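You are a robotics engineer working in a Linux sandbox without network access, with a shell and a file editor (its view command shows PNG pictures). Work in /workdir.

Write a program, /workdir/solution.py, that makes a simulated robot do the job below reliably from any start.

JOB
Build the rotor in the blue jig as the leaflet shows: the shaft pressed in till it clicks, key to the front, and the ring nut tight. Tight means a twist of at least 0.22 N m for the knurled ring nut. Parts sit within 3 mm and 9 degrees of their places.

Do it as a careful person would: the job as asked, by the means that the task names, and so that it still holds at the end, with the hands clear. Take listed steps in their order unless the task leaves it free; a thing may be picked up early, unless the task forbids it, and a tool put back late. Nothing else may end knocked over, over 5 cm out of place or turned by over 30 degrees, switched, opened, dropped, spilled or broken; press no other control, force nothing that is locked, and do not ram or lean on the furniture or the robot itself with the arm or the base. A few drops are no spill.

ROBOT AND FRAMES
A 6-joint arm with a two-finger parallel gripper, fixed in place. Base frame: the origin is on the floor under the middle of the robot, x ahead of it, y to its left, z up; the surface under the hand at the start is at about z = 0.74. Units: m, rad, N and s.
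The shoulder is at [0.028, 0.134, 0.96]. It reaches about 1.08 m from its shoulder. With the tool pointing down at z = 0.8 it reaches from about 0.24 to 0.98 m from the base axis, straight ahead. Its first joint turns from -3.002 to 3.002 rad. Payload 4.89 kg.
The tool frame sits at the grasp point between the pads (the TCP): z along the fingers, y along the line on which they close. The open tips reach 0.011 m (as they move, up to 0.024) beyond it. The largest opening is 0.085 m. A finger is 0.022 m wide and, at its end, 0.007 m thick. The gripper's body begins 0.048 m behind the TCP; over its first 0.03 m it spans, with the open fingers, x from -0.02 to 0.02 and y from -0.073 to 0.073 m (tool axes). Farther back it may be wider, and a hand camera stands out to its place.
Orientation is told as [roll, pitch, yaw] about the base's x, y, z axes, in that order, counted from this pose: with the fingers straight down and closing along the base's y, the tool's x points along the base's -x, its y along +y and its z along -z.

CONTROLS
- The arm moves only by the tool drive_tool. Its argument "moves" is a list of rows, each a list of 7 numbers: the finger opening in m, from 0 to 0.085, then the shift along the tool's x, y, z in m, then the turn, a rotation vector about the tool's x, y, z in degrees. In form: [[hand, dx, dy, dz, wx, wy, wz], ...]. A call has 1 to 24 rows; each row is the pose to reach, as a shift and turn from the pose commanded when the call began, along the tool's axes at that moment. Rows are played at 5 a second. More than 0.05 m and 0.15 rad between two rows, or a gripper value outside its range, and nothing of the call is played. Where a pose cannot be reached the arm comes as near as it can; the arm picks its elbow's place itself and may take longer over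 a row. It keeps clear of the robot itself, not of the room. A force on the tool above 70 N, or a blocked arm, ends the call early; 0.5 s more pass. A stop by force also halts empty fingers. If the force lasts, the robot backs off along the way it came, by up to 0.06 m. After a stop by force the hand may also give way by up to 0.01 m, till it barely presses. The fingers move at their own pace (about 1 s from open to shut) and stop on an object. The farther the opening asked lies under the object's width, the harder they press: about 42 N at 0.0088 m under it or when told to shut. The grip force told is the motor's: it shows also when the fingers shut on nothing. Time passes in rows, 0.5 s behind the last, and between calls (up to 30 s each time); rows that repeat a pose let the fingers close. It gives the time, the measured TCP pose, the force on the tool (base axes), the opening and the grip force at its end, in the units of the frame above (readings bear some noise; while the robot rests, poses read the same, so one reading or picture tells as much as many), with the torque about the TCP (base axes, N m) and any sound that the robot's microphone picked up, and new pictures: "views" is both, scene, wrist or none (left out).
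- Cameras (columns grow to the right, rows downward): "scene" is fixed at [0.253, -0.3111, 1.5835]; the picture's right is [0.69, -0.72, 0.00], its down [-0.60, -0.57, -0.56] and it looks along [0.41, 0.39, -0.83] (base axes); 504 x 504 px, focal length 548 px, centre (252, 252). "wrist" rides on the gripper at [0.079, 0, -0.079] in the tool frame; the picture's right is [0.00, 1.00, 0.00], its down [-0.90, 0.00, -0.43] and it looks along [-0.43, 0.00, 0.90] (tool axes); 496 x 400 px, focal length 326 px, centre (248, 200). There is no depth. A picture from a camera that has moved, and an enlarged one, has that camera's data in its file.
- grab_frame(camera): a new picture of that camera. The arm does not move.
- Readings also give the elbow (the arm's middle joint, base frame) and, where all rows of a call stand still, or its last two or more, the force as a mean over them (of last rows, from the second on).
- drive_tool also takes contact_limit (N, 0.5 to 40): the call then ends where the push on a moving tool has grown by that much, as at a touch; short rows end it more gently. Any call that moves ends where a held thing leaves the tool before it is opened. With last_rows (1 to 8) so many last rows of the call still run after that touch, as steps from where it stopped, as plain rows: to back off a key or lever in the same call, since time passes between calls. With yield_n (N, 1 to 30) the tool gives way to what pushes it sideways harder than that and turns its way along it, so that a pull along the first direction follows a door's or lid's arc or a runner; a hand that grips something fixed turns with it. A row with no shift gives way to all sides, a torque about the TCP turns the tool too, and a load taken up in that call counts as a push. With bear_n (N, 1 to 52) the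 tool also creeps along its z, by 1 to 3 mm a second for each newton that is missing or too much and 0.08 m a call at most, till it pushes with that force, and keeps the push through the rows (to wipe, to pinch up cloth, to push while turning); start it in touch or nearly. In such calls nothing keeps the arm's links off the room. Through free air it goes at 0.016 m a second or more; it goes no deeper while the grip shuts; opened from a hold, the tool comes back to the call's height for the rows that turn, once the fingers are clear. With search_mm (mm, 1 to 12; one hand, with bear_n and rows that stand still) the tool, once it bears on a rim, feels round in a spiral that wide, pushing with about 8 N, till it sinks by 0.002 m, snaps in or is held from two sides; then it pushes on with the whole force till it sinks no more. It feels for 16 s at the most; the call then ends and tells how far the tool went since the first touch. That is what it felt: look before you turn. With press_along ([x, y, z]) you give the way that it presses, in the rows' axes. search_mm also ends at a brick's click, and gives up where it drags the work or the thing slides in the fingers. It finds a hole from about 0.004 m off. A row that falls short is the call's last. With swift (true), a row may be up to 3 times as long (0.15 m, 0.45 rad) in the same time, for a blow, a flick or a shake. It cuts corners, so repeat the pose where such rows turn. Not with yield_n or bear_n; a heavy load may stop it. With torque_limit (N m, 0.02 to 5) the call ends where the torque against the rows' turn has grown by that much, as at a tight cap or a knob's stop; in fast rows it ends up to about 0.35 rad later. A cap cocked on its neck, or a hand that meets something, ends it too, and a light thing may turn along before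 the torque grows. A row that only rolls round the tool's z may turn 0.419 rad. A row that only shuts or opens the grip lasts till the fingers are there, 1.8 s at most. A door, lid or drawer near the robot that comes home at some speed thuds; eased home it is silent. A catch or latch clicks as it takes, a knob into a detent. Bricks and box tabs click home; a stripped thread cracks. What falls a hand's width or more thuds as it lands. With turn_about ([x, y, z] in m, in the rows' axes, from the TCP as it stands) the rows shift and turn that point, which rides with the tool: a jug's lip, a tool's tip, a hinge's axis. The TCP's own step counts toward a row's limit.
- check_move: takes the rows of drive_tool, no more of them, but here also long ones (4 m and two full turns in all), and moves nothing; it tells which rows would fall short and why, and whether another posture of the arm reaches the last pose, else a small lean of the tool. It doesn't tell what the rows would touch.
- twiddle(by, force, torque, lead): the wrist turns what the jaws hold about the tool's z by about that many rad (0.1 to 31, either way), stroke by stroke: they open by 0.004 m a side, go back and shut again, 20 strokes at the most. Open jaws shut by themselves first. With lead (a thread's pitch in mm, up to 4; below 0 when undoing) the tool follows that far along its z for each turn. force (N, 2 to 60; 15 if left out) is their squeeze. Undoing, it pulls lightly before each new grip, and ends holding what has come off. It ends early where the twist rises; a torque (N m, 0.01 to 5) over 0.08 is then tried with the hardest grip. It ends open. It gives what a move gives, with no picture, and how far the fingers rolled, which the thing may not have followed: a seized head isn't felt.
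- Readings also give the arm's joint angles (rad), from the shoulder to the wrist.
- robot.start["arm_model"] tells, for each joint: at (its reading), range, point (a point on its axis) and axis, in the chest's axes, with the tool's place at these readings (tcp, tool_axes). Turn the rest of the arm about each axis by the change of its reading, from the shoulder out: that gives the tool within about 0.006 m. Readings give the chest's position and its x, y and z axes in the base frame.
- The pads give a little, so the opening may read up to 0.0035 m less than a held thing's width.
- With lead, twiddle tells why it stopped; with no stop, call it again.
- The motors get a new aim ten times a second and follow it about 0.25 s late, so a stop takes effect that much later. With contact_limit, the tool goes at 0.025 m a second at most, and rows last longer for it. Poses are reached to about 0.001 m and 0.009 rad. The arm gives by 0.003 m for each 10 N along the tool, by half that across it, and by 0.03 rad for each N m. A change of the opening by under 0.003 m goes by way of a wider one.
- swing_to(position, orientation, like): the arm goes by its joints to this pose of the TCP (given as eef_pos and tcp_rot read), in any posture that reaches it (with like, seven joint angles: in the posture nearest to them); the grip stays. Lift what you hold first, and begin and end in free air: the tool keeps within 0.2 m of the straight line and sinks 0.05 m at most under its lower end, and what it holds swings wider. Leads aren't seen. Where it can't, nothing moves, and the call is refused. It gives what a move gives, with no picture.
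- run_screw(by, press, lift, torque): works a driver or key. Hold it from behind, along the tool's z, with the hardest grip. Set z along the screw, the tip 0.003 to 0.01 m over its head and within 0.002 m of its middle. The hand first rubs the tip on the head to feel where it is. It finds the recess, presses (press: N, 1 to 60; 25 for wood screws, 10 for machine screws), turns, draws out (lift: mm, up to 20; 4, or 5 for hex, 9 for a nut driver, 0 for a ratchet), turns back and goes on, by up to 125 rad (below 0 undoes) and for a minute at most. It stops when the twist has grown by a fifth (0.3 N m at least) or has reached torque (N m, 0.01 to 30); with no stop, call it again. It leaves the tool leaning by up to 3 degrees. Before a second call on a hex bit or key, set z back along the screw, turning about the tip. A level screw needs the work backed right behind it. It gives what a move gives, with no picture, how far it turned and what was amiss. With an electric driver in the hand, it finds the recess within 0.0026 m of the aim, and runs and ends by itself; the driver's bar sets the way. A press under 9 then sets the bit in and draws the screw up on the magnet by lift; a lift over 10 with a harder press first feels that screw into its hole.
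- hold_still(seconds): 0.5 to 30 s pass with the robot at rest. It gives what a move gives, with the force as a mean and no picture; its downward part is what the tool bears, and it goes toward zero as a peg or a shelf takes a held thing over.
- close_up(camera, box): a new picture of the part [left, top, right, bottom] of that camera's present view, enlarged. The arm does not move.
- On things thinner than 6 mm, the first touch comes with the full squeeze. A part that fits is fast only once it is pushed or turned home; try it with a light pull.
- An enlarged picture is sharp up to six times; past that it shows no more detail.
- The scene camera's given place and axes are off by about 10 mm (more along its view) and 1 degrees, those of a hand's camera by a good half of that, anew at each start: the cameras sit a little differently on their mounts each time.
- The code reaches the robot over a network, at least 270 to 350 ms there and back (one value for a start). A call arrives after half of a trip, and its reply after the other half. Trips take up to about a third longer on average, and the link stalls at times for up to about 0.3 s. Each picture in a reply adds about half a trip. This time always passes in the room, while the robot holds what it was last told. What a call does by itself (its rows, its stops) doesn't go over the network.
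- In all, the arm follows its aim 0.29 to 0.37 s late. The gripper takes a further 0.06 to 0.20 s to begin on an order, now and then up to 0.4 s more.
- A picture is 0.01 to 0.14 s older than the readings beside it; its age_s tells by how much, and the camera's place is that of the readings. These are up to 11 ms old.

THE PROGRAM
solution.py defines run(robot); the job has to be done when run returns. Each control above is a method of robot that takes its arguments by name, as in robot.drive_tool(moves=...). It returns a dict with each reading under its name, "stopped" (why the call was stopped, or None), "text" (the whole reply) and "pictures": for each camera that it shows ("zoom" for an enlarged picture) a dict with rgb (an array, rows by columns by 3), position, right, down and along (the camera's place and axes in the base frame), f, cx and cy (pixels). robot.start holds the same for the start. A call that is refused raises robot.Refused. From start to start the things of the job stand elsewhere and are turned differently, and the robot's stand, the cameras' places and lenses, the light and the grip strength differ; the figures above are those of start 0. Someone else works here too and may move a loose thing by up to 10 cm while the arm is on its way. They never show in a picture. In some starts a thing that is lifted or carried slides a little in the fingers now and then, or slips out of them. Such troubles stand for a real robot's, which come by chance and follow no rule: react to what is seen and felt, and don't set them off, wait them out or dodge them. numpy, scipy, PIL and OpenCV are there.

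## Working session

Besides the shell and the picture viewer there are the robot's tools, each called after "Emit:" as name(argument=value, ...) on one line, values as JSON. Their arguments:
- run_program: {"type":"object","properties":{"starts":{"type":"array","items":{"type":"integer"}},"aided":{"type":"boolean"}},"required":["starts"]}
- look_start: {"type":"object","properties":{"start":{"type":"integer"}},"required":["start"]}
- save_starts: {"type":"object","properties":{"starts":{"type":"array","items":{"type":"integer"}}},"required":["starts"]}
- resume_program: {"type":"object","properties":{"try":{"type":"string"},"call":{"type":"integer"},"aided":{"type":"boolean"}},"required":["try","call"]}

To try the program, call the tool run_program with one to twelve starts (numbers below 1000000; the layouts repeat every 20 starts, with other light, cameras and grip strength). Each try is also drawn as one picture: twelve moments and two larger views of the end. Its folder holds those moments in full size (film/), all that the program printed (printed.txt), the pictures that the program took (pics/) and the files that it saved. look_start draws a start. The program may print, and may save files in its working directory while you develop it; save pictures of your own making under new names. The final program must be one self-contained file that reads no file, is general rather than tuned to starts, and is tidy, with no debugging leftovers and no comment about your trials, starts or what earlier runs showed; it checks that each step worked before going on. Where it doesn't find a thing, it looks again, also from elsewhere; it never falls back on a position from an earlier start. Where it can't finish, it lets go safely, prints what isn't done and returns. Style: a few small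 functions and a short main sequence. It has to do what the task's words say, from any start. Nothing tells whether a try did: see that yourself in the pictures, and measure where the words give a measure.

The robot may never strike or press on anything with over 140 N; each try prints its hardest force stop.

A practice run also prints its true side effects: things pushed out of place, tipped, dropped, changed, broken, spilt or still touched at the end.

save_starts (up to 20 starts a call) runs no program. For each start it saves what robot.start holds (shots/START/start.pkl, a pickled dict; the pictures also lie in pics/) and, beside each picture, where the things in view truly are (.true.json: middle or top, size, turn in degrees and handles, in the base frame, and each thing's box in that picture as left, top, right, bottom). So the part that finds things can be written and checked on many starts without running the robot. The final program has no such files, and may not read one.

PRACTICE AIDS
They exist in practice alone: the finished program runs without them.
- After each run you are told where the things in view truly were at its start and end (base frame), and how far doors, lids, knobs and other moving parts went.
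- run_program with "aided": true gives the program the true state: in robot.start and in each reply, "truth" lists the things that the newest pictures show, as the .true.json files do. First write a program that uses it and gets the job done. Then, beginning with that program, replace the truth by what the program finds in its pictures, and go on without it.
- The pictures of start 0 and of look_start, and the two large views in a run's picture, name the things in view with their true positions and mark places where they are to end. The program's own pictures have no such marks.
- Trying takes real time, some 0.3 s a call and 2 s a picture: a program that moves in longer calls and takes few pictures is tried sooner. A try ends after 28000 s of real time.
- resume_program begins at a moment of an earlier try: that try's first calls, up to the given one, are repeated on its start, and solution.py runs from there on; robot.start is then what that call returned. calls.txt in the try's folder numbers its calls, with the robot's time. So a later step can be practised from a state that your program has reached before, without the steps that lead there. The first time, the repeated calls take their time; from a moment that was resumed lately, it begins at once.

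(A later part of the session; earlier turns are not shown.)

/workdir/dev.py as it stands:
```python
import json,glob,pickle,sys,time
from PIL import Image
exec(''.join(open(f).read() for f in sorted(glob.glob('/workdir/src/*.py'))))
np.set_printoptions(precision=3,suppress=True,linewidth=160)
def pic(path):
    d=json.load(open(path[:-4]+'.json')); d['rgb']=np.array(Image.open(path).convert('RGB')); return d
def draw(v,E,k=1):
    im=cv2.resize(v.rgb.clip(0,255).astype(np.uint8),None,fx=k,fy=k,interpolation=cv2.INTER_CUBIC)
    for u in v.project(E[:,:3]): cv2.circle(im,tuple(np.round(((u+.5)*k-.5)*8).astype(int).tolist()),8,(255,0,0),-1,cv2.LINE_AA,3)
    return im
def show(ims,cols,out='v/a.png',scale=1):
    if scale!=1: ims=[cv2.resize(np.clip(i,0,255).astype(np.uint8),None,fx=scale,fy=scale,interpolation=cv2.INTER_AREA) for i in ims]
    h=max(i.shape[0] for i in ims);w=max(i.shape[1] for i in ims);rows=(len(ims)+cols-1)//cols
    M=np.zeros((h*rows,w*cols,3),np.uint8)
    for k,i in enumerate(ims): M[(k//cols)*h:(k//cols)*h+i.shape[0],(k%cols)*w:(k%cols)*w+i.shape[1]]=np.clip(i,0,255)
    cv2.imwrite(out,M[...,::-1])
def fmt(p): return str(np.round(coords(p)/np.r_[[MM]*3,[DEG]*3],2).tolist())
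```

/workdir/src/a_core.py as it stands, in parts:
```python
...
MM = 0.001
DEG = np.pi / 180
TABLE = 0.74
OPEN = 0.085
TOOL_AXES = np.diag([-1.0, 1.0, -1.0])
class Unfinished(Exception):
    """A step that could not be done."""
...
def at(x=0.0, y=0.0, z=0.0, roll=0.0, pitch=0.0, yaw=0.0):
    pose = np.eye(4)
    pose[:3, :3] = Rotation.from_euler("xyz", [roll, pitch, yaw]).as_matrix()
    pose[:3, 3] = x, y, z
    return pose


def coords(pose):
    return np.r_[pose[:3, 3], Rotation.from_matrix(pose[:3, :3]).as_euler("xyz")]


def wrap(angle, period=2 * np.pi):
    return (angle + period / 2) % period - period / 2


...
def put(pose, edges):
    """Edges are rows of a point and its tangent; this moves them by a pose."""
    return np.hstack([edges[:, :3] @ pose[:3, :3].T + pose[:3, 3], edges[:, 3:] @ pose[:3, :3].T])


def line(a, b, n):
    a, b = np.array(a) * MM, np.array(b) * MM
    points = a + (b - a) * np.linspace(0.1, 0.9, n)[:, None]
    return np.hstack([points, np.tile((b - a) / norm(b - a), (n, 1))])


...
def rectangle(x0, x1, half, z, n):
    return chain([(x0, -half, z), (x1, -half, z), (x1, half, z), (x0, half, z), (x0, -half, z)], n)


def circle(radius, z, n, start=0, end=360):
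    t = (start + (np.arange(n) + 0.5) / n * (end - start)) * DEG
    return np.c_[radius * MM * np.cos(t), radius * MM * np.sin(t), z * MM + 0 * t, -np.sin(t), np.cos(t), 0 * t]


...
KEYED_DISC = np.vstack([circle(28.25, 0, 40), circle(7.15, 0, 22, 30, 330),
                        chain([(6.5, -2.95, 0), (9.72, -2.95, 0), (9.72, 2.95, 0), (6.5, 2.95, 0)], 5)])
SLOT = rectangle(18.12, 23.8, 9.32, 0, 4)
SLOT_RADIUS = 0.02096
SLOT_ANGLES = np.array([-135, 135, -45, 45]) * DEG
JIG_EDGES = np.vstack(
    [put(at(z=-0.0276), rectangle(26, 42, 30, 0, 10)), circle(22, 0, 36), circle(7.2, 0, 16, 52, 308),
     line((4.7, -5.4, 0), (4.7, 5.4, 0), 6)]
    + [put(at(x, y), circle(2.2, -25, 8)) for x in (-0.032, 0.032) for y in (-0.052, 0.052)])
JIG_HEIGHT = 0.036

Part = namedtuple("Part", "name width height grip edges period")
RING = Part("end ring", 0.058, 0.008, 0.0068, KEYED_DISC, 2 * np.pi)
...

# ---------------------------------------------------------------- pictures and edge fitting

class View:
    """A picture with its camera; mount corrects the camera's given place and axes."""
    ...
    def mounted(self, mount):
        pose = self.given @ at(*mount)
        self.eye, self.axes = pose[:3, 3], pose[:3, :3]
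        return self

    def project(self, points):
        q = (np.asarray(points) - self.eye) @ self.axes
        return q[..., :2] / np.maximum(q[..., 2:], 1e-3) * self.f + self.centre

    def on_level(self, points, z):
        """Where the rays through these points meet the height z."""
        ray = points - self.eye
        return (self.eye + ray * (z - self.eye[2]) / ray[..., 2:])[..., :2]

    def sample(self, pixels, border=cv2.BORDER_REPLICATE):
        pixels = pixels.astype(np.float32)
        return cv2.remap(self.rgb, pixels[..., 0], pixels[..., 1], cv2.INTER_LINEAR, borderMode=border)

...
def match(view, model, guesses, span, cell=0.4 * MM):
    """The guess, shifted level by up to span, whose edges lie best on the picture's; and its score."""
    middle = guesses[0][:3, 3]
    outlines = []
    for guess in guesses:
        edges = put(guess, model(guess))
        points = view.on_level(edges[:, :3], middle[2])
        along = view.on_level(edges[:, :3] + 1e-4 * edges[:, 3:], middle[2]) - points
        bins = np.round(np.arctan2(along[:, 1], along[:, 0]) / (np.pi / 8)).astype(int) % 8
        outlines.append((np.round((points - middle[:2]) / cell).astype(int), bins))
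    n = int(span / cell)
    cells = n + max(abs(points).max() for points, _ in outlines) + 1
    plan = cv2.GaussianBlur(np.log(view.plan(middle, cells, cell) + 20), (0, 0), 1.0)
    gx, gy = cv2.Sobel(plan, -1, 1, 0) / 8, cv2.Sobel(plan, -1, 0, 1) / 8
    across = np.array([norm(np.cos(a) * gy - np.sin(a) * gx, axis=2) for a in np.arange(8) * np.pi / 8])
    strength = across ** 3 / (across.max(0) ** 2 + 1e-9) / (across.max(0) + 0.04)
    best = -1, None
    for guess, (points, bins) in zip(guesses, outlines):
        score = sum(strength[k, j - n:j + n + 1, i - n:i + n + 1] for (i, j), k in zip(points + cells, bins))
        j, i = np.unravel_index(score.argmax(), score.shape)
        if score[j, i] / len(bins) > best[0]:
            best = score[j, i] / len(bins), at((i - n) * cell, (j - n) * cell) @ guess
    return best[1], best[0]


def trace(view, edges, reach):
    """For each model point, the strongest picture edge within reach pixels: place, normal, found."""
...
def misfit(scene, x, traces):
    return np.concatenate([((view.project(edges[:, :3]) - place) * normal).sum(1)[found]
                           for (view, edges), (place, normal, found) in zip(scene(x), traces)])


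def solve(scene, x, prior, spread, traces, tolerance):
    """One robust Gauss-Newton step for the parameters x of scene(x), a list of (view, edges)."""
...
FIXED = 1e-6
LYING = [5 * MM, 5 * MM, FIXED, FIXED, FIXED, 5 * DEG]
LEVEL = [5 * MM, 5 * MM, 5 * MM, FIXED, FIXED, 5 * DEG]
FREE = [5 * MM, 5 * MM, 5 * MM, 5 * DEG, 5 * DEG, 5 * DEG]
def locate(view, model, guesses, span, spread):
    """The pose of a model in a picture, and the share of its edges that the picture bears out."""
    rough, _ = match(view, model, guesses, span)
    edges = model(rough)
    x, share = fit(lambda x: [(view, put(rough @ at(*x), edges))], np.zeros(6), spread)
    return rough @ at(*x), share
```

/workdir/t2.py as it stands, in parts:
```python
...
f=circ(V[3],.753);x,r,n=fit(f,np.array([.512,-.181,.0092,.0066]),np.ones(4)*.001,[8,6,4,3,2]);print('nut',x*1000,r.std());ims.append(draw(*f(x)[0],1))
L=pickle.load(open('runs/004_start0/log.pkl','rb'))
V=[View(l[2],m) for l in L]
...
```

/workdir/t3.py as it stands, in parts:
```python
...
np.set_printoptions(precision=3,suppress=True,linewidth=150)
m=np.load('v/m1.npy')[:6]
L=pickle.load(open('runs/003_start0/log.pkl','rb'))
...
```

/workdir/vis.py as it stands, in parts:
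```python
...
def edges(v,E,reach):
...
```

View /workdir/v/a.png

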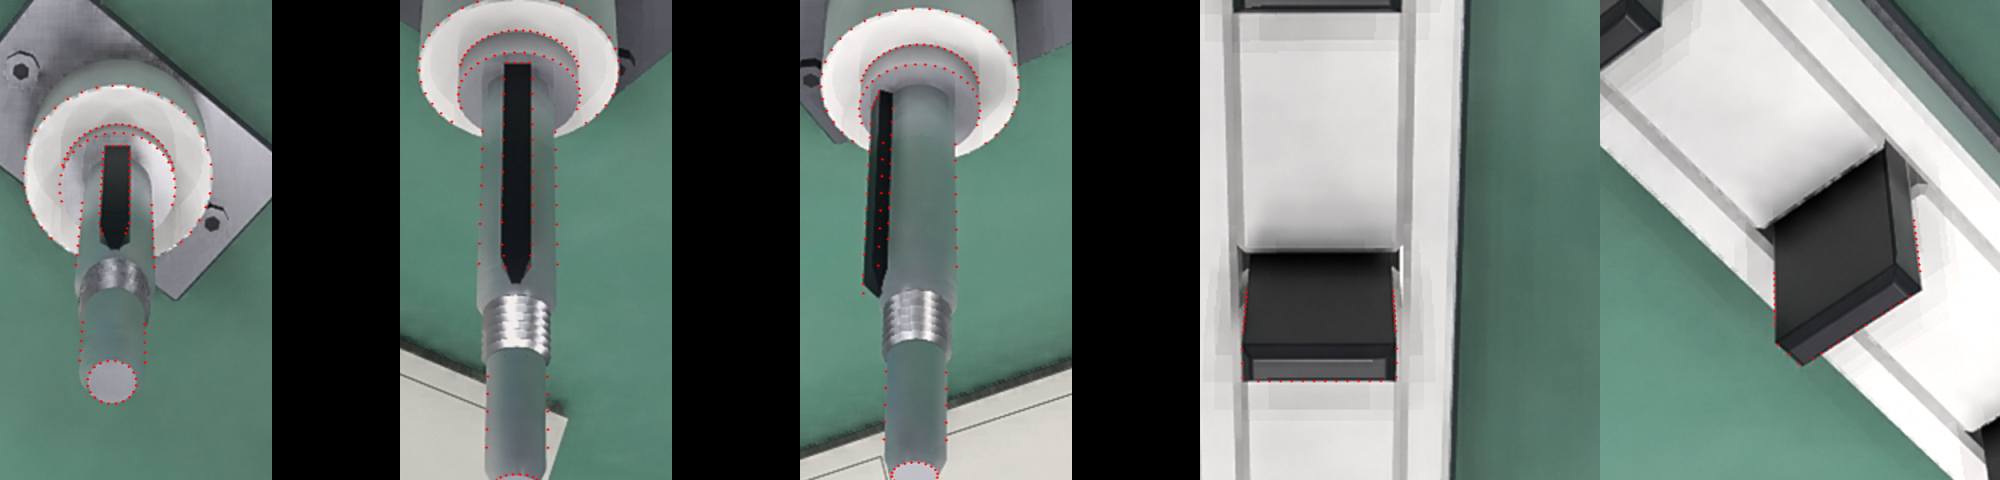

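```bash
cd /workdir; cat > t4.py <<'E'
from dev import *
m=np.load('v/m1.npy')[:6]*[1,1,1,-1,-1,-1]
L=pickle.load(open('runs/004_start0/log.pkl','rb'))
V=[View(l[2],m) for l in L]
def sc(x):
    out=[];w,l,c,h=x[3:]
    for i in (23,25,27,29):
        for d in (0,-45):
            E=np.vstack([rectangle(-w+c,w-c,l-c,0,10),rectangle(-w,w,l,-h,10)])
            out.append((V[i],put(at(*(x[:3]+[0,d,0])*MM,yaw=np.pi/2),E)))
    return out
x,s=fit(sc,np.array([740.18,-152.8,778.4,2.5,9,1,2]),np.ones(7),(2,2,1.5));print(x,s)
ims=[]
for v,E in sc(x)[0::2]:
    v.rgb=255*(v.rgb/255)**.5
    u=v.project(E[:,:3]).mean(0)*3
    ims.append(draw(v,E,3)[max(0,int(u[1])-190):int(u[1])+190,int(u[0])-190:int(u[0])+190])
show(ims,4)
E
python3 t4.py
```

```text
[ 740.193 -152.918  777.798    2.499    9.006    1.117    2.082] 0.703125
```

View /workdir/v/a.png

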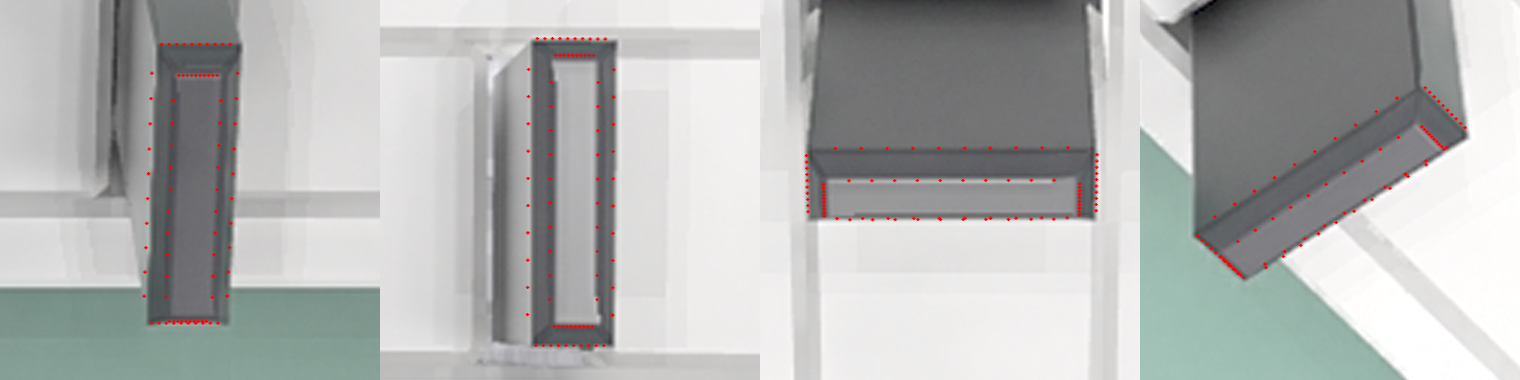

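```bash
cd /workdir; python3 - <<'E'
s=open('src/a_core.py').read()
i=s.index('Part = namedtuple');j=s.index('# ---------------------------------------------------------------- pictures')
s=s[:i]+'''COLLAR_TOP, COLLAR_FOOT, SHAFT_STEP, THREAD_TOP = 0.0851, 0.0911, 0.035, 0.024
STAND_HEIGHT, TRAY_FLOOR = 0.0255, 0.0035


def flat(edges):
    return lambda eye: edges


def shaft_edges(eye):
    """The shaft's edges that show from eye, a point in its own frame."""
    side = np.arctan2(eye[1], eye[0])
    flanks = [line((0, s * r, z0), (0, s * r, z1), n)
              for s in (-1, 1) for r, z0, z1, n in ((7, -40, -72, 8), (5, -5, -22, 3))]
    rounds = flanks + [circle(3.6, 0, 16), circle(12, -85.1, 22, -110, 110), circle(12, -91.1, 16, -80, 80)]
    key = [line((9.25, -2.65, -85.1), (9.25, 2.65, -85.1), 5)]
    for s in (-1, 1):
        x = 6.5 if s * side > 17 * DEG else 9.25
        key.append(line((x, s * 2.65, -87), (x, s * 2.65, -40), 16))
    return np.vstack([put(at(yaw=side), np.vstack(rounds))] + key)


def magnet_edges(eye):
    """The outline of a magnet block as seen from eye, a point in its own frame."""
    corners = np.array([(i * (2.5 - inset), j * (9 - inset), z) for i in (-1, 1) for j in (-1, 1)
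                        for inset, z in ((1, 0), (0, -2), (0, -33), (1, -35))])
    toward = Rotation.align_vectors([[0, 0, 1]], [eye / MM - (0, 0, -17)])[0].apply(corners - eye / MM)
    hull = corners[cv2.convexHull((toward[:, :2] / toward[:, 2:]).astype(np.float32), returnPoints=False).ravel()]
    return np.vstack([line(a, b, int(norm(a - b))) for a, b in zip(hull, np.roll(hull, 1, axis=0))])


Part = namedtuple("Part", "name width height grip edges period")
SHAFT = Part("shaft", 0.010, 0.111, 0.022, shaft_edges, 2 * np.pi)
RING = Part("end ring", 0.058, 0.008, 0.0068, flat(KEYED_DISC), 2 * np.pi)
PACK = Part("lamination pack", 0.058, 0.018, 0.013,
            flat(np.vstack([KEYED_DISC] + [put(at(yaw=a), SLOT) for a in SLOT_ANGLES])), 2 * np.pi)
MAGNET = Part("magnet", 0.018, 0.035, 0.014, magnet_edges, np.pi)
NUT = Part("ring nut", 0.034, 0.013, 0.0115, flat(np.vstack([circle(9.1, 0, 36), circle(6.6, 0, 36)])), 0)
BEARING = Part("ball bearing", 0.026, 0.008, 0.0068,
               flat(np.vstack([circle(11.54, 0, 40), circle(6.79, 0, 30)])), 0)


'''+s[j:]
s=s.replace("put(guess, model(guess))","put(guess, model(view.eye_in(guess)))").replace("edges = model(rough)","edges = model(view.eye_in(rough))")
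s=s.replace('''    def project(self''','''    def eye_in(self, pose):
        return (self.eye - pose[:3, 3]) @ pose[:3, :3]

    def project(self''')
open('src/a_core.py','w').write(s)
E
cat > src/b_survey.py <<'E'


# ---------------------------------------------------------------- what lies on the table

Thing = namedtuple("Thing", "kind place points")
HEIGHTS = {"jig": 0.012, "tray": 0.04, "stand": 0.026, RING.name: 0.008, PACK.name: 0.018,
           NUT.name: 0.013, BEARING.name: 0.008, "other": 0.025}


def classify(short, long, fill, tint, light):
    """A blob's kind from its size, and its pixels' tint and brightness against the table's."""
    warm, blue = tint.T
    if np.mean((blue > 0.35) & (warm < 0.25)) > 0.3 and 0.06 < short < 0.13 and 0.1 < long < 0.18:
        return "jig"
    if 0.14 < long < 0.26 and short < 0.08:
        return "tray"
    if np.mean((warm > 0.35) & (blue < -0.15)) > 0.4 and 0.045 < short and long < 0.085:
        return RING.name
    if np.mean(warm > 0.8) > 0.12 and 0.016 < short and long < 0.045:
        return BEARING.name
    if 0.025 < short and long < 0.05:
        return NUT.name
    if 0.05 < short and long < 0.08 and fill < 0.84 and long < 1.3 * short:
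        return PACK.name
    if 0.035 < short < 0.09 and long < 0.13:
        return "stand"
    return "other"


def things_in(view, cell=1.5 * MM):
    """The blobs that stand out from the green table, each with points (x, y, top) to keep clear of."""
    middle = np.r_[view.on_level(view.eye + view.axes[:, 2], TABLE + 0.008), TABLE + 0.008]
    cells = int(0.55 / cell)
    plan = view.plan(middle, cells, cell, cv2.BORDER_CONSTANT)
    seen = cv2.erode(np.uint8(plan.sum(2) > 0), np.ones((5, 5))) > 0
    red, green, blue = np.log(plan + 8).transpose(2, 0, 1)
    tint = np.dstack([red - green, blue - green])
    table = seen & (tint[..., 0] < -0.12) & (tint[..., 1] < 0.08)
    if table.sum() < 1000:
        return []
    tint -= np.median(tint[table], axis=0)
    light = green - np.median(green[table])
    solid = np.uint8(~seen | (tint[..., 0] > 0.2) | (tint[..., 1] > 0.3) | (light < -1.1))
    solid = cv2.morphologyEx(solid, cv2.MORPH_OPEN, np.ones((2, 2)))
    count, labels, boxes, _ = cv2.connectedComponentsWithStats(solid)
    things = []
    for k in np.flatnonzero(boxes[1:, 4] * cell ** 2 > 50e-6) + 1:
        blob = labels == k
        outline = max(cv2.findContours(np.uint8(blob), cv2.RETR_EXTERNAL, cv2.CHAIN_APPROX_NONE)[0], key=len)
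        place, size, _ = cv2.minAreaRect(outline)
        if (blob & ~seen).any():
            kind, bright = "wall", np.uint8(blob & seen & (light > 0.1))
            blob = cv2.morphologyEx(bright, cv2.MORPH_OPEN, np.ones((5, 5))) > 0
            heights = 0.02 + 3 * cell * cv2.distanceTransform(np.uint8(labels == k), cv2.DIST_L2, 3)
        else:
            fill = cv2.contourArea(outline) / max(size[0] * size[1], 1)
            kind = classify(*np.sort(size) * cell + cell, fill, tint[blob], light[blob])
            heights = np.full(blob.shape, HEIGHTS[kind])
            log_blob(kind, (np.array(place) - cells) * cell + middle[:2], np.sort(size) * cell + cell, fill, tint[blob], light[blob])  # dbg
        j, i = np.nonzero(blob[::3, ::3])
        points = np.c_[(np.c_[i, j] * 3 - cells) * cell + middle[:2], TABLE + heights[3 * j, 3 * i]]
        things.append(Thing(kind, (np.array(place) - cells) * cell + middle[:2], points))
    return things


def merge(views):
    """The things of several views; of each, the sighting from most nearly above."""
    sightings = [(norm(thing.place - view.eye[:2]), thing) for view in views for thing in things_in(view)]
    things = []
    for _, thing in sorted(sightings, key=lambda s: s[0]):
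        if thing.kind == "wall" or all(t.kind == "wall" or norm(t.place - thing.place) > 0.025 for t in things):
            things.append(thing)
    return things
E
cat > src/c_arm.py <<'E'


# ---------------------------------------------------------------- the arm

def tip_depth(opening):
    """How far the finger tips reach beyond the TCP at an opening."""
    return 0.057 * np.sqrt(1 - (opening / 0.114 - 0.103) ** 2) - 0.0328


class Arm:
    """Drives the hand to absolute poses and takes pictures with the calibrated hand camera."""

    def __init__(self, robot):
        self.robot = robot
        self.opening = OPEN
        self.mount = np.zeros(6)
        self.bias = np.zeros(3)
        self.read(robot.start)
        self.aim = self.pose
        self.camera = inv(self.pose) @ View(robot.start["pictures"]["wrist"]).given

    def read(self, reply):
        self.reply = reply
        self.pose = at(*(reply["eef_pos"] + self.bias), *reply["tcp_rot"])
        self.width = reply["grip_width"]
        log_reply(self)  # dbg

    def move(self, goal, opening=None, step=0.045, rest=0, **guard):
        """Go straight to goal; False if the move was stopped or fell short."""
        self.opening = self.opening if opening is None else float(np.clip(opening, 0, OPEN))
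        start, change = coords(self.aim), coords(goal) - coords(self.aim)
        n = int(max(norm(change[:3]) / step, norm(change[3:]) / 0.13)) + 1
        path = [at(*(start + change * k / n)) for k in range(1, n + 1)] + [goal] * rest
        while path:
            leg, path = path[:22], path[22:]
            rows = [TOOL_AXES @ np.c_[m[:3, 3], Rotation.from_matrix(m[:3, :3]).as_rotvec(degrees=True)]
                    for m in inv(self.aim) @ np.array(leg)]
            self.read(self.robot.drive_tool(moves=[[self.opening, *row.T.ravel().tolist()] for row in rows], **guard))
            self.aim = leg[-1].copy()
            miss = norm(self.pose[:3, 3] - self.aim[:3, 3])
            if self.reply["stopped"] or miss > 0.01 or "bear_n" in guard:
                self.aim = self.pose
                return False
        return True

    def shift(self, dz, **options):
        return self.move(at(z=dz) @ self.aim, **options)

    def grip(self, opening):
        self.move(self.aim, opening, rest=1)

    def trim(self, goal):
        """Go to goal, making up for what the arm lags behind its aim."""
        for _ in range(3):
            miss = coords(inv(goal) @ self.pose)
            if norm(miss[:2]) < 0.3 * MM and abs(miss[2]) < MM and norm(miss[3:]) < 0.35 * DEG:
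                return
            self.aim = self.pose
            self.move(goal, step=0.01)

    def travel(self, goal, height, opening=None):
        """Go to goal by way of a level at least at that height."""
        for pose in self.aim, goal:
            waypoint = at(z=max(height - pose[2, 3], 0)) @ pose
            if norm(waypoint - self.aim) > MM:
                self.move(waypoint, opening if pose is goal else None)
        if norm(goal - self.aim) > MM:
            self.move(goal, opening)

    def look(self, point=None, radius=None):
        """A picture from the hand camera, enlarged to that radius round point if one is given."""
        if point is None:
            picture = self.robot.grab_frame(camera="wrist")["pictures"]["wrist"]
        else:
            whole = self.robot.start["pictures"]["wrist"]
            size = np.array(whole["rgb"].shape[1::-1])
            q = inv(self.pose @ self.camera @ at(*self.mount)) @ np.r_[point, 1]
            half = size / 2 * np.clip(whole["f"] * radius / q[2] / (size[1] / 2), 1 / 6, 0.95)
            middle = np.clip(q[:2] / q[2] * whole["f"] + (whole["cx"], whole["cy"]), half, size - half)
            box = np.r_[middle - half, middle + half].round().astype(int).tolist()
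            picture = self.robot.close_up(camera="wrist", box=box)["pictures"]["zoom"]
        view = View(picture, self.mount)
        view.hand = view.given @ inv(self.camera)
        log_view(self, view)  # dbg
        return view

    def facing(self, point, distance, yaw=0.0, pitch=0.0, aside=(0, 0)):
        """The hand's pose from which the camera sees point at that distance, aside of the picture's middle."""
        turn = at(pitch=pitch, yaw=yaw)
        seen = turn @ self.camera @ np.r_[distance * np.r_[aside, 1], 1]
        return at(*(point - seen[:3])) @ turn
E
cat > src/d_cell.py <<'E'


# ---------------------------------------------------------------- finding the jig and the parts

TRAVEL = TABLE + 0.175
SURVEY = TABLE + 0.44
PALM = 0.048
CALIBRATION_VIEWS = [(0, 0, 0, 0), (0, 22, 0.3, -0.25), (0, -14, -0.3, -0.15), (80, 0, -0.3, -0.2),
                     (-80, 0, 0.3, -0.2), (-80, 0, -0.25, 0.05)]


class Cell:
    """The robot with what it knows of the table: the things on it, the jig and the stack's height."""

    def __init__(self, robot):
        self.arm = Arm(robot)
        self.things = things_in(View(robot.start["pictures"]["scene"]))
        jigs = self.places("jig")
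        self.middle = jigs[0] if jigs else np.array([0.62, 0.0])
        self.jig = None
        self.stack = 0.0

    def places(self, kind):
        return [thing.place for thing in self.things if thing.kind == kind]

    def forget(self, place):
        self.things = [t for t in self.things if t.kind == "wall" or norm(t.place - place) > 0.02]

    def survey(self, shift=0.0):
        """Look straight down on the table from three places."""
        arm, views = self.arm, []
        arm.move(at(*arm.aim[:2, 3], max(arm.aim[2, 3], TRAVEL)) @ at(yaw=coords(arm.aim)[5]), OPEN)
        for side in np.array([1, 0, -1]) * (1 if arm.aim[1, 3] > self.middle[1] else -1):
            point = np.r_[self.middle + (0.02 + shift, 0.28 * side - 0.03), TABLE]
            goal = arm.facing(point, SURVEY - TABLE, pitch=25 * DEG)
            arm.travel(goal, goal[2, 3])
            views.append(arm.look())
        self.things = merge(views)
        log_things(self)  # dbg
        return views


def calibrate(cell):
    """Find the jig, and from several views of it the true mounting of the hand camera."""
    arm = cell.arm
    for shift in 0, -0.1, 0.1:
        overview = cell.survey(shift)
        if cell.places("jig"):
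            break
    else:
        raise Unfinished("the blue jig was not found")
    jig = at(*cell.places("jig")[0], TABLE + JIG_HEIGHT)
    turns = np.arange(0, 360, 3) * DEG
    views, traces, hands = [], [], []
    for yaw, pitch, *aside in CALIBRATION_VIEWS:
        arm.move(arm.facing(jig[:3, 3] - (0, 0, 0.015), 0.25, yaw * DEG, pitch * DEG, aside), rest=3)
        view = arm.look(jig[:3, 3] - (0, 0, 0.015), 0.07)
        guesses = [jig @ at(z=z * MM, yaw=a) for a in turns for z in (0, -9, 9)]
        pose, share = locate(view, flat(JIG_EDGES), guesses, 0.028, FREE)
        log(f"jig view {fmt(pose)} {share:.2f}")  # dbg
        if share > 0.6:
            views.append(view)
            traces.append(trace(view, put(pose, JIG_EDGES), 2))
            hands.append(arm.pose)
            jig, turns = at(*pose[:2, 3], jig[2, 3], yaw=coords(pose)[5]), [0]
    if len(views) < len(CALIBRATION_VIEWS) - 1:
        raise Unfinished("the jig could not be measured")

    def scene(x):
        return [(view.mounted(x[:6]), put(jig @ at(*x[6:]), JIG_EDGES)) for view in views]

    spread = np.array([10 * MM] * 3 + [DEG] * 3 + [20 * MM, 20 * MM, 0.1 * MM, FIXED, FIXED, 5 * DEG])
    x = np.zeros(12)
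    for tolerance in 200, 20, 4, 3:
        x = solve(scene, x, np.zeros(12), spread, traces, tolerance)
    arm.mount, cell.jig = x[:6], jig @ at(*x[6:])
    log(f"mount {x[:6]*1000} jig {fmt(cell.jig)} rms {misfit(scene, x, traces).std():.2f}")  # dbg
    align_readings(arm, views, hands)
    cell.middle = cell.jig[:2, 3]
    cell.things = merge([view.mounted(arm.mount) for view in overview])
    log_things(cell)  # dbg


def align_readings(arm, views, hands):
    """Fix the camera's given place on the hand, and the offset between its frame and the TCP readings."""
    lhs = np.vstack([np.c_[hand[:3, :3], np.eye(3)] for hand in hands] + [0.3 * np.eye(6)[3:]])
    rhs = np.concatenate([view.given[:3, 3] - hand[:3, 3] for view, hand in zip(views, hands)] + [np.zeros(3)])
    arm.camera[:3, 3], arm.bias = np.linalg.lstsq(lhs, rhs, rcond=None)[0].reshape(2, 3)
    turns = [hand[:3, :3].T @ view.given[:3, :3] for view, hand in zip(views, hands)]
    arm.camera[:3, :3] = Rotation.from_matrix(turns).mean().as_matrix()
    log(f"camera {fmt(arm.camera)} bias {arm.bias*1000} res {1000*(lhs@np.r_[arm.camera[:3,3],arm.bias]-rhs).std():.2f}")  # dbg
    arm.read(arm.reply)
    arm.aim = arm.pose


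def above(limit, model):
    """The model without its edges that lie more than limit under its top."""
    return lambda eye: (edges := model(eye))[edges[:, 2] > -limit]


def find_disc(cell, part, place):
    arm, top = cell.arm, TABLE + part.height
    arm.travel(at(*place, TRAVEL), TRAVEL, OPEN)
    view = arm.look((*place, top), part.width / 2 + 0.02)
    guesses = [at(*place, top, yaw=a) for a in np.arange(0, part.period + DEG, 4 * DEG)]
    pose, share = locate(view, part.edges, guesses, 0.016, LYING)
    log_fit(view, part.edges, pose, share, "find " + part.name)  # dbg
    return pose if share > 0.6 else None


def find_shaft(cell, part, place):
    arm, top = cell.arm, TABLE + STAND_HEIGHT + COLLAR_FOOT + 0.0005
    for yaw in 0, 100 * DEG, -100 * DEG:
        arm.travel(at(*place, TRAVEL, yaw=yaw), TRAVEL, OPEN)
        view = arm.look((*place, top - 0.06), 0.05)
        guesses = [at(*place, top, yaw=yaw + np.pi + a) for a in np.arange(-64, 65, 4) * DEG]
        pose, share = locate(view, part.edges, guesses, 0.016, LYING)
        pose, share = locate(view, part.edges, [at(*pose[:2, 3] - place) @ g for g in guesses], 0.003, LYING)
        log_fit(view, part.edges, pose, share, "find " + part.name)  # dbg
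        if share > 0.6:
            return pose
    return None


def find_magnet(cell, part, place):
    arm, top = cell.arm, TABLE + TRAY_FLOOR + part.height
    tray = next(t for t in cell.things if t.place is place)
    along = np.linalg.svd(tray.points[:, :2] - tray.points[:, :2].mean(0), full_matrices=False)[2][0]
    yaw = np.arctan2(along[1], along[0]) % np.pi
    arm.travel(at(*place, TRAVEL, yaw=yaw - np.pi / 2), TRAVEL, OPEN)
    view = arm.look((*place, top), 0.085)
    offsets = np.arange(-0.085, 0.085, MM)
    strip = np.array([[(*(place + along * s + along[::-1] * (1, -1) * t * MM), top - 0.002) for s in offsets]
                      for t in range(-5, 6)])
    level = gaussian_filter1d(view.sample(view.project(strip)).mean((0, 2)), 1.5)
    dark = np.flatnonzero(level < 0.45 * np.median(level))
    log(f"tray dark {offsets[dark]*1000} min {level.min():.0f} med {np.median(level):.0f}")  # dbg
    if not len(dark):
        return None
    guess = at(*(place + along * offsets[dark[0]]), top, yaw=yaw)
    pose, share = locate(view, above(0.013, part.edges), [guess], 0.012, LYING)
    log_fit(view, above(0.013, part.edges), pose, share, "find " + part.name)  # dbg
    return pose if share > 0.5 else None


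def find(cell, part):
    """The pose of such a part, seen from close by; the table is searched anew if none is where it was."""
    kind, finder = {SHAFT.name: ("stand", find_shaft), MAGNET.name: ("tray", find_magnet)}.get(
        part.name, (part.name, find_disc))
    for shift in 0, -0.08, 0.08, None:
        for place in sorted(cell.places(kind), key=lambda p: norm(p - cell.middle)):
            pose = finder(cell, part, place)
            if pose is not None:
                return pose
        if shift is not None:
            cell.survey(shift)
    raise Unfinished(f"no {part.name} was found")
E
cat > src/e_job.py <<'E'


# ---------------------------------------------------------------- picking and carrying

def clearance(cell, hand, opening):
    """The level gap between the hand at this pose and whatever stands as high round it."""
    tip, half = -tip_depth(opening), opening / 2
    outline = [(x, s * y, z) for s in (-1, 1) for x in (-0.011, 0, 0.011) for y, z in (
        (half, tip), (half + 0.008, tip), (half + 0.015, tip + 0.02), (half + 0.03, tip + 0.04), (0.075, PALM))]
    outline += [(x, y, 0.055) for x in (-0.06, -0.11) for y in (-0.03, 0, 0.03)]
    outline = np.array(outline) @ hand[:3, :3].T + hand[:3, 3]
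    stack = put(cell.jig, circle(29, 1000 * cell.stack, 24))[:, :3]
    points = np.vstack([t.points for t in cell.things if t.kind == "wall" or norm(t.place - hand[:2, 3]) > 0.02]
                       + [stack, put(cell.jig, circle(5, 92, 6))[:, :3]])
    points = points[norm(points[:, :2] - hand[:2, 3], axis=1) < 0.15]
    gaps = norm(outline[:, None, :2] - points[:, :2], axis=2)
    return gaps[outline[:, 2:] < points[:, 2] + 0.004].min(initial=1)


def grip_pose(cell, part, pose, seat):
    """How to take the part so that the hand has room and the wrist can turn it onto its seat."""
    yaw = coords(pose)[5]
    base = at(*pose[:2, 3], pose[2, 3] - part.grip + tip_depth(part.width - 0.002))
    if part is SHAFT:
        return base @ at(yaw=np.clip(wrap(yaw + np.pi), -120 * DEG, 120 * DEG))
    if part is MAGNET:
        return base @ at(yaw=wrap(yaw, np.pi) if abs(wrap(yaw, np.pi)) < 80 * DEG
                         else np.sign(wrap(coords(seat)[5], np.pi)) * np.pi / 2 + wrap(yaw - np.pi / 2, np.pi))
    turn = wrap(coords(seat)[5] - yaw) if part.period else 0
    choices = [a for a in np.arange(-115, 116, 5) * DEG if abs(wrap(a + turn)) < 116 * DEG]
    return base @ at(yaw=max(choices, key=lambda a: min(clearance(cell, base @ at(yaw=a), part.width + 0.012), 0.015)
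                             - 0.001 * (a ** 2 + wrap(a + turn) ** 2)))


def pick(cell, part, pose, seat):
    """Take the part; its pose in the hand, or None if it is not there any more."""
    arm = cell.arm
    hand = grip_pose(cell, part, pose, seat)
    log(f"grip {fmt(hand)} clearance {clearance(cell, hand, part.width + 0.012):.3f}")  # dbg
    arm.travel(at(z=part.grip + 0.012) @ hand, TRAVEL, part.width + 0.012)
    model = above(0.013, part.edges) if part is MAGNET else part.edges
    view = arm.look((pose @ (0, 0, -0.05 if part is SHAFT else 0, 1))[:3], 0.04 if part is SHAFT else part.width / 2 + 0.008)
    now, share = locate(view, model, [pose], 0.004, LYING)
    log_fit(view, model, now, share, "near " + part.name)  # dbg
    if share < 0.5:
        return None
    hand = now @ inv(pose) @ hand
    arm.aim = arm.pose
    if not arm.move(hand, step=0.005, contact_limit=8):
        return None
    arm.grip(0)
    if abs(arm.width - part.width) > 0.005:
        arm.grip(part.width + 0.012)
        return None
    held = inv(arm.pose) @ now
    held[1, 3] = 0
    cell.forget(now[:2, 3]) if part is not MAGNET and part is not SHAFT else None
    return held


def in_hand(arm, part, held):
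    """The part's present pose in the hand, or None if the hand is empty."""
    if abs(arm.width - part.width) > 0.005:
        return None
    middle = {SHAFT.name: -0.06, MAGNET.name: -0.017}.get(part.name, 0)
    radius = {SHAFT.name: 0.04, MAGNET.name: 0.022}.get(part.name, part.width / 2 + 0.006)
    view = arm.look((arm.pose @ held @ (0, 0, middle, 1))[:3], radius)
    guesses = [view.hand @ at(z=-drop * MM) @ held for drop in (0, 2, 4, 6)]
    pose, share = locate(view, part.edges, guesses, 0.006, FREE)
    log_fit(view, part.edges, pose, share, f"held {part.name} {fmt(inv(view.hand) @ pose)} was {fmt(held)}")  # dbg
    return held if part in (SHAFT, MAGNET, NUT, BEARING) else inv(view.hand) @ pose


def bring(cell, part, seat):
    """Fetch such a part and hold it just over the way to its seat; the hand's pose for seating it."""
    arm = cell.arm
    for _ in range(5):
        held = pick(cell, part, find(cell, part), seat)
        if held is None:
            continue
        if not part.period:
            seat = at(*seat[:3, 3], yaw=coords(held)[5])
        if part is MAGNET:
            seat = seat @ at(yaw=np.pi * (abs(coords(seat @ inv(held))[5]) > np.pi / 2))
        entry = cell.jig[2, 3] + (0 if part is SHAFT else COLLAR_FOOT) + part.height + 0.006
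        over = at(z=entry - seat[2, 3]) @ seat
        arm.travel(over @ inv(held), (over @ inv(held))[2, 3] + 0.01)
        held = in_hand(arm, part, held)
        if held is not None:
            arm.trim(over @ inv(held))
            return seat @ inv(held)
    raise Unfinished(f"the {part.name} could not be brought to the jig")


# ---------------------------------------------------------------- the steps

def let_go(arm, part):
    arm.grip(part.width + 0.012)
    arm.move(at(z=TRAVEL - arm.aim[2, 3]) @ arm.aim)


def fit_shaft(cell):
    arm = cell.arm
    seat = cell.jig @ at(z=COLLAR_FOOT)
    hand = bring(cell, SHAFT, seat)
    arm.move(at(z=-0.002) @ hand, step=0.002, contact_limit=10)
    log(f"short by {1000*(arm.pose[2,3]-hand[2,3]):.1f}")  # dbg
    for n in 15, 25, 40:
        arm.move(arm.aim, rest=8, bear_n=n)
        log(f"short by {1000*(arm.pose[2,3]-hand[2,3]):.1f}")  # dbg
        if arm.pose[2, 3] - hand[2, 3] < 0.0005:
            break
    arm.move(at(z=0.0005) @ arm.pose)
    let_go(arm, SHAFT)
    view = arm.look((seat @ (0, 0, -0.05, 1))[:3], 0.04)
    pose, share = locate(view, SHAFT.edges, [seat], 0.004, FREE)
    log_fit(view, SHAFT.edges, pose, share, "seated " + fmt(inv(seat) @ pose))  # dbg
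    cell.stack = COLLAR_FOOT - COLLAR_TOP


def fit_disc(cell, part):
    arm = cell.arm
    seat = cell.jig @ at(z=cell.stack + part.height)
    hand = bring(cell, part, seat)
    lowest = cell.jig[2, 3] + COLLAR_FOOT - PALM + 0.003
    goal = at(z=max(lowest - hand[2, 3], -0.002)) @ hand
    arm.move(goal, step=0.004, contact_limit=10)
    log(f"short by {1000*(arm.pose[2,3]-hand[2,3]):.1f} / {1000*(arm.pose[2,3]-goal[2,3]):.1f}")  # dbg
    if part is NUT:
        for k in range(3):
            arm.read(arm.robot.twiddle(by=31, force=15, torque=0.3, lead=1.5))
            arm.aim = arm.pose
            log(arm.reply["text"])  # dbg
            view = arm.look(seat[:3, 3], 0.025)
            pose, share = locate(view, part.edges, [at(z=k * MM) @ seat for k in range(0, 14, 2)], 0.002, LEVEL)
            log_fit(view, part.edges, pose, share, "seated " + fmt(inv(seat) @ pose))  # dbg
            if arm.reply["stopped"]:
                break
    let_go(arm, part)
    view = arm.look(seat[:3, 3], part.width / 2 + 0.008)
    pose, share = locate(view, part.edges, [seat], 0.004, LEVEL)
    log_fit(view, part.edges, pose, share, "seated " + fmt(inv(seat) @ pose))  # dbg
    cell.stack += part.height
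    return pose


def fit_magnet(cell, pack, angle):
    arm = cell.arm
    seat = at(*cell.jig[:2, 3], cell.jig[2, 3] + cell.stack - 0.001, yaw=coords(pack)[5] + angle) @ at(SLOT_RADIUS)
    hand = bring(cell, MAGNET, seat)
    arm.move(at(z=MAGNET.height + 0.005) @ hand)
    arm.trim(at(z=MAGNET.height + 0.005) @ hand)
    goal = at(z=MAGNET.grip + 0.0025) @ hand
    arm.move(goal, step=0.002, contact_limit=8)
    log(f"short by {1000*(arm.pose[2,3]-goal[2,3]):.1f}")  # dbg
    let_go(arm, MAGNET)
    arm.look(seat[:3, 3], 0.04)


def run(robot):
    cell = Cell(robot)
    try:
        calibrate(cell)
        fit_shaft(cell)
        fit_disc(cell, RING)
        fit_disc(cell, PACK)
        pack = fit_disc(cell, PACK)
        for angle in SLOT_ANGLES:
            fit_magnet(cell, pack, angle)
        fit_disc(cell, RING)
        fit_disc(cell, NUT)
        fit_disc(cell, BEARING)
    except Unfinished as problem:
        print("Not done:", problem)
E
cat > src/z_dbg.py <<'E'


np.set_printoptions(precision=2, suppress=True, linewidth=200)
DBG = {"n": 0, "blobs": False, "call": 0}
def log(text): print(text)
def fmt(p): return str(np.round(coords(p) / np.r_[[MM] * 3, [DEG] * 3], 1).tolist())
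def log_reply(arm):
    r = arm.reply
    known = ("t", "eef_pos", "tcp_rot", "force", "moment", "grip_width", "grasp_force", "joint angles", "elbow", "chest position", "chest axes", "text", "pictures", "truth", "arm_model", "stopped", "joints allow a turn about the tool's z of")
    extra = {k: v for k, v in r.items() if k not in known}
    print(f"   t={r['t']} {fmt(arm.pose)} F{r['force']} M{r['moment']} w={1000*r['grip_width']:.1f} g={r['grasp_force']}", (r["stopped"] or "")[:70], extra or "")
def log_view(arm, view): pass
def log_blob(kind, place, size, fill, tint, light):
    if DBG["blobs"]: print("blob", kind, place.round(3), (size * 1000).round(), round(fill, 2), np.median(tint, axis=0), np.percentile(light, [10, 50, 90]))
def log_things(cell): print("things", [(t.kind, (t.place * 1000).round().astype(int).tolist()) for t in cell.things if t.kind != "wall"])
def log_fit(view, model, pose, share, name):
    DBG["n"] += 1
    print(f"fit{DBG['n']:03d} {name}: {fmt(pose)} share {share:.2f}")
    im = view.rgb.clip(0, 255).astype(np.uint8).copy()
    for u in view.project(put(pose, model(view.eye_in(pose)))[:, :3]):
        cv2.circle(im, tuple(np.round(np.clip(u, -1e4, 1e4) * 8).astype(int).tolist()), 8, (255, 0, 255), -1, cv2.LINE_AA, 3)
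    cv2.imwrite(f"fit{DBG['n']:03d}.jpg", im[..., ::-1])
E
cat > build.sh <<'E'
#!/bin/bash
cd /workdir
if [ "$1" = final ]; then cat src/[a-y]_*.py | grep -v '# dbg$' > solution.py; else cat src/*.py > solution.py; fi
python3 -m py_compile solution.py
E
chmod +x build.sh; ./build.sh; sed -i '/^def fmt/d' dev.py
cat > t5.py <<'E'
from dev import *
for s in range(20):
    d=pickle.load(open(f'shots/{s}/start.pkl','rb'))
    T=json.load(open(f'shots/{s}/pics/000_scene.true.json'))['things']
    sh=[t for t in T if t['name']=='rotor shaft'][0]['centre']
    th=things_in(View(d['pictures']['scene']))
    print(s,[((t.place-sh[:2]+[.08,.17])*1000).round() for t in th if t.kind=='jig'],sorted(t.kind[:4] for t in th))
E
python3 t5.py
```

```text
0 [array([ -0., -16.])] ['ball', 'end ', 'end ', 'jig', 'lami', 'lami', 'othe', 'ring', 'stan', 'stan', 'tray', 'wall', 'wall']
1 [array([-7., -2.])] ['end ', 'end ', 'jig', 'lami', 'lami', 'lami', 'othe', 'othe', 'othe', 'othe', 'ring', 'ring', 'tray', 'wall']
2 [array([14., 25.])] ['end ', 'end ', 'jig', 'lami', 'othe', 'othe', 'ring', 'ring', 'wall', 'wall', 'wall', 'wall']
3 [array([11.,  2.])] ['end ', 'end ', 'jig', 'lami', 'lami', 'othe', 'othe', 'ring', 'ring', 'tray', 'tray', 'wall', 'wall']
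4 [array([4., 6.])] ['ball', 'end ', 'end ', 'jig', 'lami', 'ring', 'tray', 'tray', 'wall', 'wall']
5 [array([-6.,  9.])] ['end ', 'end ', 'jig', 'lami', 'lami', 'othe', 'othe', 'othe', 'ring', 'ring', 'stan', 'tray', 'wall']
6 [array([  1., -23.])] ['end ', 'end ', 'jig', 'lami', 'lami', 'lami', 'ring', 'ring', 'tray', 'wall']
7 [array([ 5., 10.])] ['end ', 'end ', 'jig', 'lami', 'lami', 'lami', 'othe', 'othe', 'othe', 'ring', 'ring', 'tray', 'wall']
8 [array([ 22., -30.])] ['end ', 'end ', 'jig', 'lami', 'lami', 'othe', 'ring', 'ring', 'stan', 'tray', 'wall', 'wall']
9 [array([-37.,   5.])] ['ball', 'end ', 'end ', 'jig', 'lami', 'lami', 'othe', 'othe', 'ring', 'stan', 'tray', 'wall']
10 [array([-12.,  21.])] ['ball', 'end ', 'end ', 'jig', 'lami', 'lami', 'othe', 'ring', 'stan', 'tray', 'wall', 'wall']
11 [array([15., 12.])] ['ball', 'end ', 'end ', 'jig', 'lami', 'lami', 'othe', 'ring', 'tray', 'wall', 'wall']
12 [array([-1., 27.])] ['end ', 'end ', 'jig', 'lami', 'lami', 'lami', 'othe', 'ring', 'ring', 'tray', 'wall']
13 [array([36., 11.])] ['ball', 'end ', 'end ', 'jig', 'lami', 'lami', 'othe', 'ring', 'tray', 'tray', 'wall', 'wall']
14 [array([-44.,  36.])] ['end ', 'end ', 'jig', 'lami', 'lami', 'othe', 'ring', 'ring', 'tray', 'tray', 'wall']
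15 [array([ 6., -1.])] ['end ', 'end ', 'jig', 'lami', 'lami', 'lami', 'othe', 'othe', 'ring', 'ring', 'tray', 'wall', 'wall']
16 [array([-19., -17.])] ['end ', 'end ', 'jig', 'lami', 'lami', 'lami', 'othe', 'othe', 'othe', 'othe', 'ring', 'ring', 'ring', 'tray', 'wall']
17 [array([8., 7.])] ['ball', 'end ', 'end ', 'jig', 'lami', 'lami', 'othe', 'othe', 'ring', 'tray', 'tray', 'wall']
18 [array([11.,  3.])] ['end ', 'end ', 'jig', 'lami', 'lami', 'lami', 'othe', 'othe', 'ring', 'ring', 'tray', 'wall']
19 [array([-13.,  11.])] ['ball', 'end ', 'jig', 'lami', 'lami', 'lami', 'othe', 'othe', 'othe', 'ring', 'ring', 'stan', 'tray', 'wall']
```

```bash
cd /workdir; sed -i 's/"blobs": False/"blobs": True/' src/z_dbg.py; ./build.sh
```

```text
(no output)
```

Emit:
run_program(starts=[0])

```text
start 0: the program ran to its end; ended at 691 s after 313 calls; force stops 0; side effects: none; picture: runs/007_start0/film.png
truly, at the start (base frame, m): end ring middle [0.645, 0.215, 0.744], turned -46.0 degrees; lamination pack middle [0.555, 0.045, 0.749], turned -112.0 degrees; lamination pack middle [0.601, 0.34, 0.749], turned 101.0 degrees; end ring middle [0.594, -0.064, 0.744], turned 15.0 degrees; magnet block middle [0.74, -0.108, 0.761], turned -90.0 degrees; magnet block middle [0.74, -0.153, 0.761], turned -90.0 degrees; magnet block middle [0.74, -0.198, 0.761], turned -90.0 degrees; magnet block middle [0.74, -0.243, 0.761], turned -90.0 degrees; ball bearing middle [0.659, -0.254, 0.744], turned 132.0 degrees; rotor shaft middle [0.76, 0.21, 0.803], turned -50.0 degrees; knurled ring nut middle [0.512, -0.181, 0.746], turned 84.0 degrees
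truly, at the end (base frame, m): end ring middle [0.68, 0.04, 0.832], turned 89.0 degrees; lamination pack middle [0.68, 0.04, 0.801], turned -90.0 degrees; lamination pack middle [0.68, 0.04, 0.819], turned -91.0 degrees; end ring middle [0.68, 0.04, 0.788], turned -89.0 degrees; ball bearing middle [0.659, -0.254, 0.744], turned 132.0 degrees; rotor shaft middle [0.68, 0.04, 0.814], turned -90.0 degrees; knurled ring nut middle [0.68, 0.04, 0.843], turned 69.0 degrees
, 0.4] F[-0.4, 0.7, -1.0] M[-0.02, 0.03, 0.03] w=37.6 g=0.1  
   t=661.7 [661.8, -253.4, 914.2, 0.0, 0.0, 0.4] F[-0.2, -1.1, -0.4] M[-0.02, -0.01, 0.0] w=85.1 g=0.0  
fit056 find ball bearing: [658.1, -254.3, 748.0, 0.0, 0.0, 0.0] share 0.99
grip [658.1, -254.3, 765.1, 0.0, 0.0, 0.0] clearance 0.053
   t=664.2 [659.8, -254.4, 914.3, 0.0, 0.0, 0.4] F[-0.1, 0.2, 0.4] M[0.0, 0.02, 0.0] w=37.8 g=0.1  
   t=665.9 [659.0, -254.3, 784.7, 0.0, 0.1, 0.4] F[0.4, 0.2, -0.5] M[-0.01, 0.01, 0.0] w=37.8 g=0.1  
fit057 near ball bearing: [657.8, -254.1, 748.0, 0.0, 0.0, 0.0] share 0.46
   t=668.0 [659.1, -254.8, 914.7, -0.1, 0.0, 0.4] F[-0.5, -0.6, 0.3] M[-0.01, -0.01, 0.03] w=37.8 g=0.0  
   t=669.9 [660.6, -253.5, 914.9, 0.0, 0.0, 0.4] F[0.2, 0.3, 0.1] M[0.01, 0.01, 0.0] w=85.5 g=0.1  
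fit058 find ball bearing: [658.0, -254.2, 748.0, 0.0, 0.0, 0.0] share 1.00
grip [658.0, -254.2, 765.1, 0.0, 0.0, 0.0] clearance 0.053
   t=672.5 [659.3, -254.8, 914.7, 0.0, 0.0, 0.3] F[0.6, -0.2, 0.0] M[0.0, -0.06, 0.02] w=38.2 g=0.0  
   t=674.1 [658.9, -254.4, 783.4, 0.0, 0.1, 0.4] F[0.1, 0.2, 0.2] M[-0.02, 0.02, -0.02] w=38.2 g=0.2  
fit059 near ball bearing: [657.7, -254.0, 748.0, -0.0, 0.0, 0.0] share 0.46
   t=676.3 [658.3, -254.4, 914.1, -0.1, 0.0, 0.3] F[0.5, -0.7, 0.1] M[0.03, -0.01, 0.0] w=38.2 g=0.0  
   t=678.2 [660.1, -253.0, 914.1, 0.0, 0.0, 0.4] F[0.4, 0.3, 0.0] M[0.02, 0.04, 0.01] w=84.9 g=0.1  
fit060 find ball bearing: [658.1, -254.2, 748.0, 0.0, 0.0, 0.0] share 1.00
grip [658.1, -254.2, 765.1, 0.0, 0.0, 0.0] clearance 0.053
   t=680.6 [658.6, -254.5, 914.3, 0.0, 0.0, 0.3] F[-0.5, -0.3, 0.7] M[-0.01, -0.01, 0.0] w=38.0 g=0.0  
   t=682.3 [659.0, -254.6, 783.4, 0.0, 0.1, 0.4] F[0.8, 0.4, 0.4] M[0.01, -0.03, -0.02] w=38.0 g=0.0  
fit061 near ball bearing: [657.8, -253.9, 748.0, -0.0, 0.0, 0.0] share 0.43
   t=684.5 [658.6, -254.0, 913.6, -0.1, 0.0, 0.4] F[-0.3, 0.8, 0.1] M[0.0, 0.02, 0.01] w=38.0 g=0.1  
   t=686.4 [660.2, -252.9, 913.7, 0.0, 0.0, 0.3] F[0.3, -0.6, -0.4] M[0.01, 0.01, -0.02] w=85.2 g=0.0  
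fit062 find ball bearing: [658.2, -254.3, 748.0, 0.0, 0.0, 0.0] share 1.00
grip [658.2, -254.3, 765.1, 0.0, 0.0, 0.0] clearance 0.053
   t=688.9 [659.0, -254.0, 913.7, 0.0, 0.0, 0.3] F[-0.1, -0.6, 0.5] M[0.01, 0.04, 0.01] w=38.2 g=0.0  
   t=690.5 [659.0, -255.1, 783.7, -0.0, 0.1, 0.3] F[0.3, -0.1, 0.3] M[0.01, 0.0, 0.01] w=38.2 g=0.1  
fit063 near ball bearing: [657.7, -254.1, 748.0, -0.0, 0.0, 0.0] share 0.44
Not done: the ball bearing could not be brought to the jig
```

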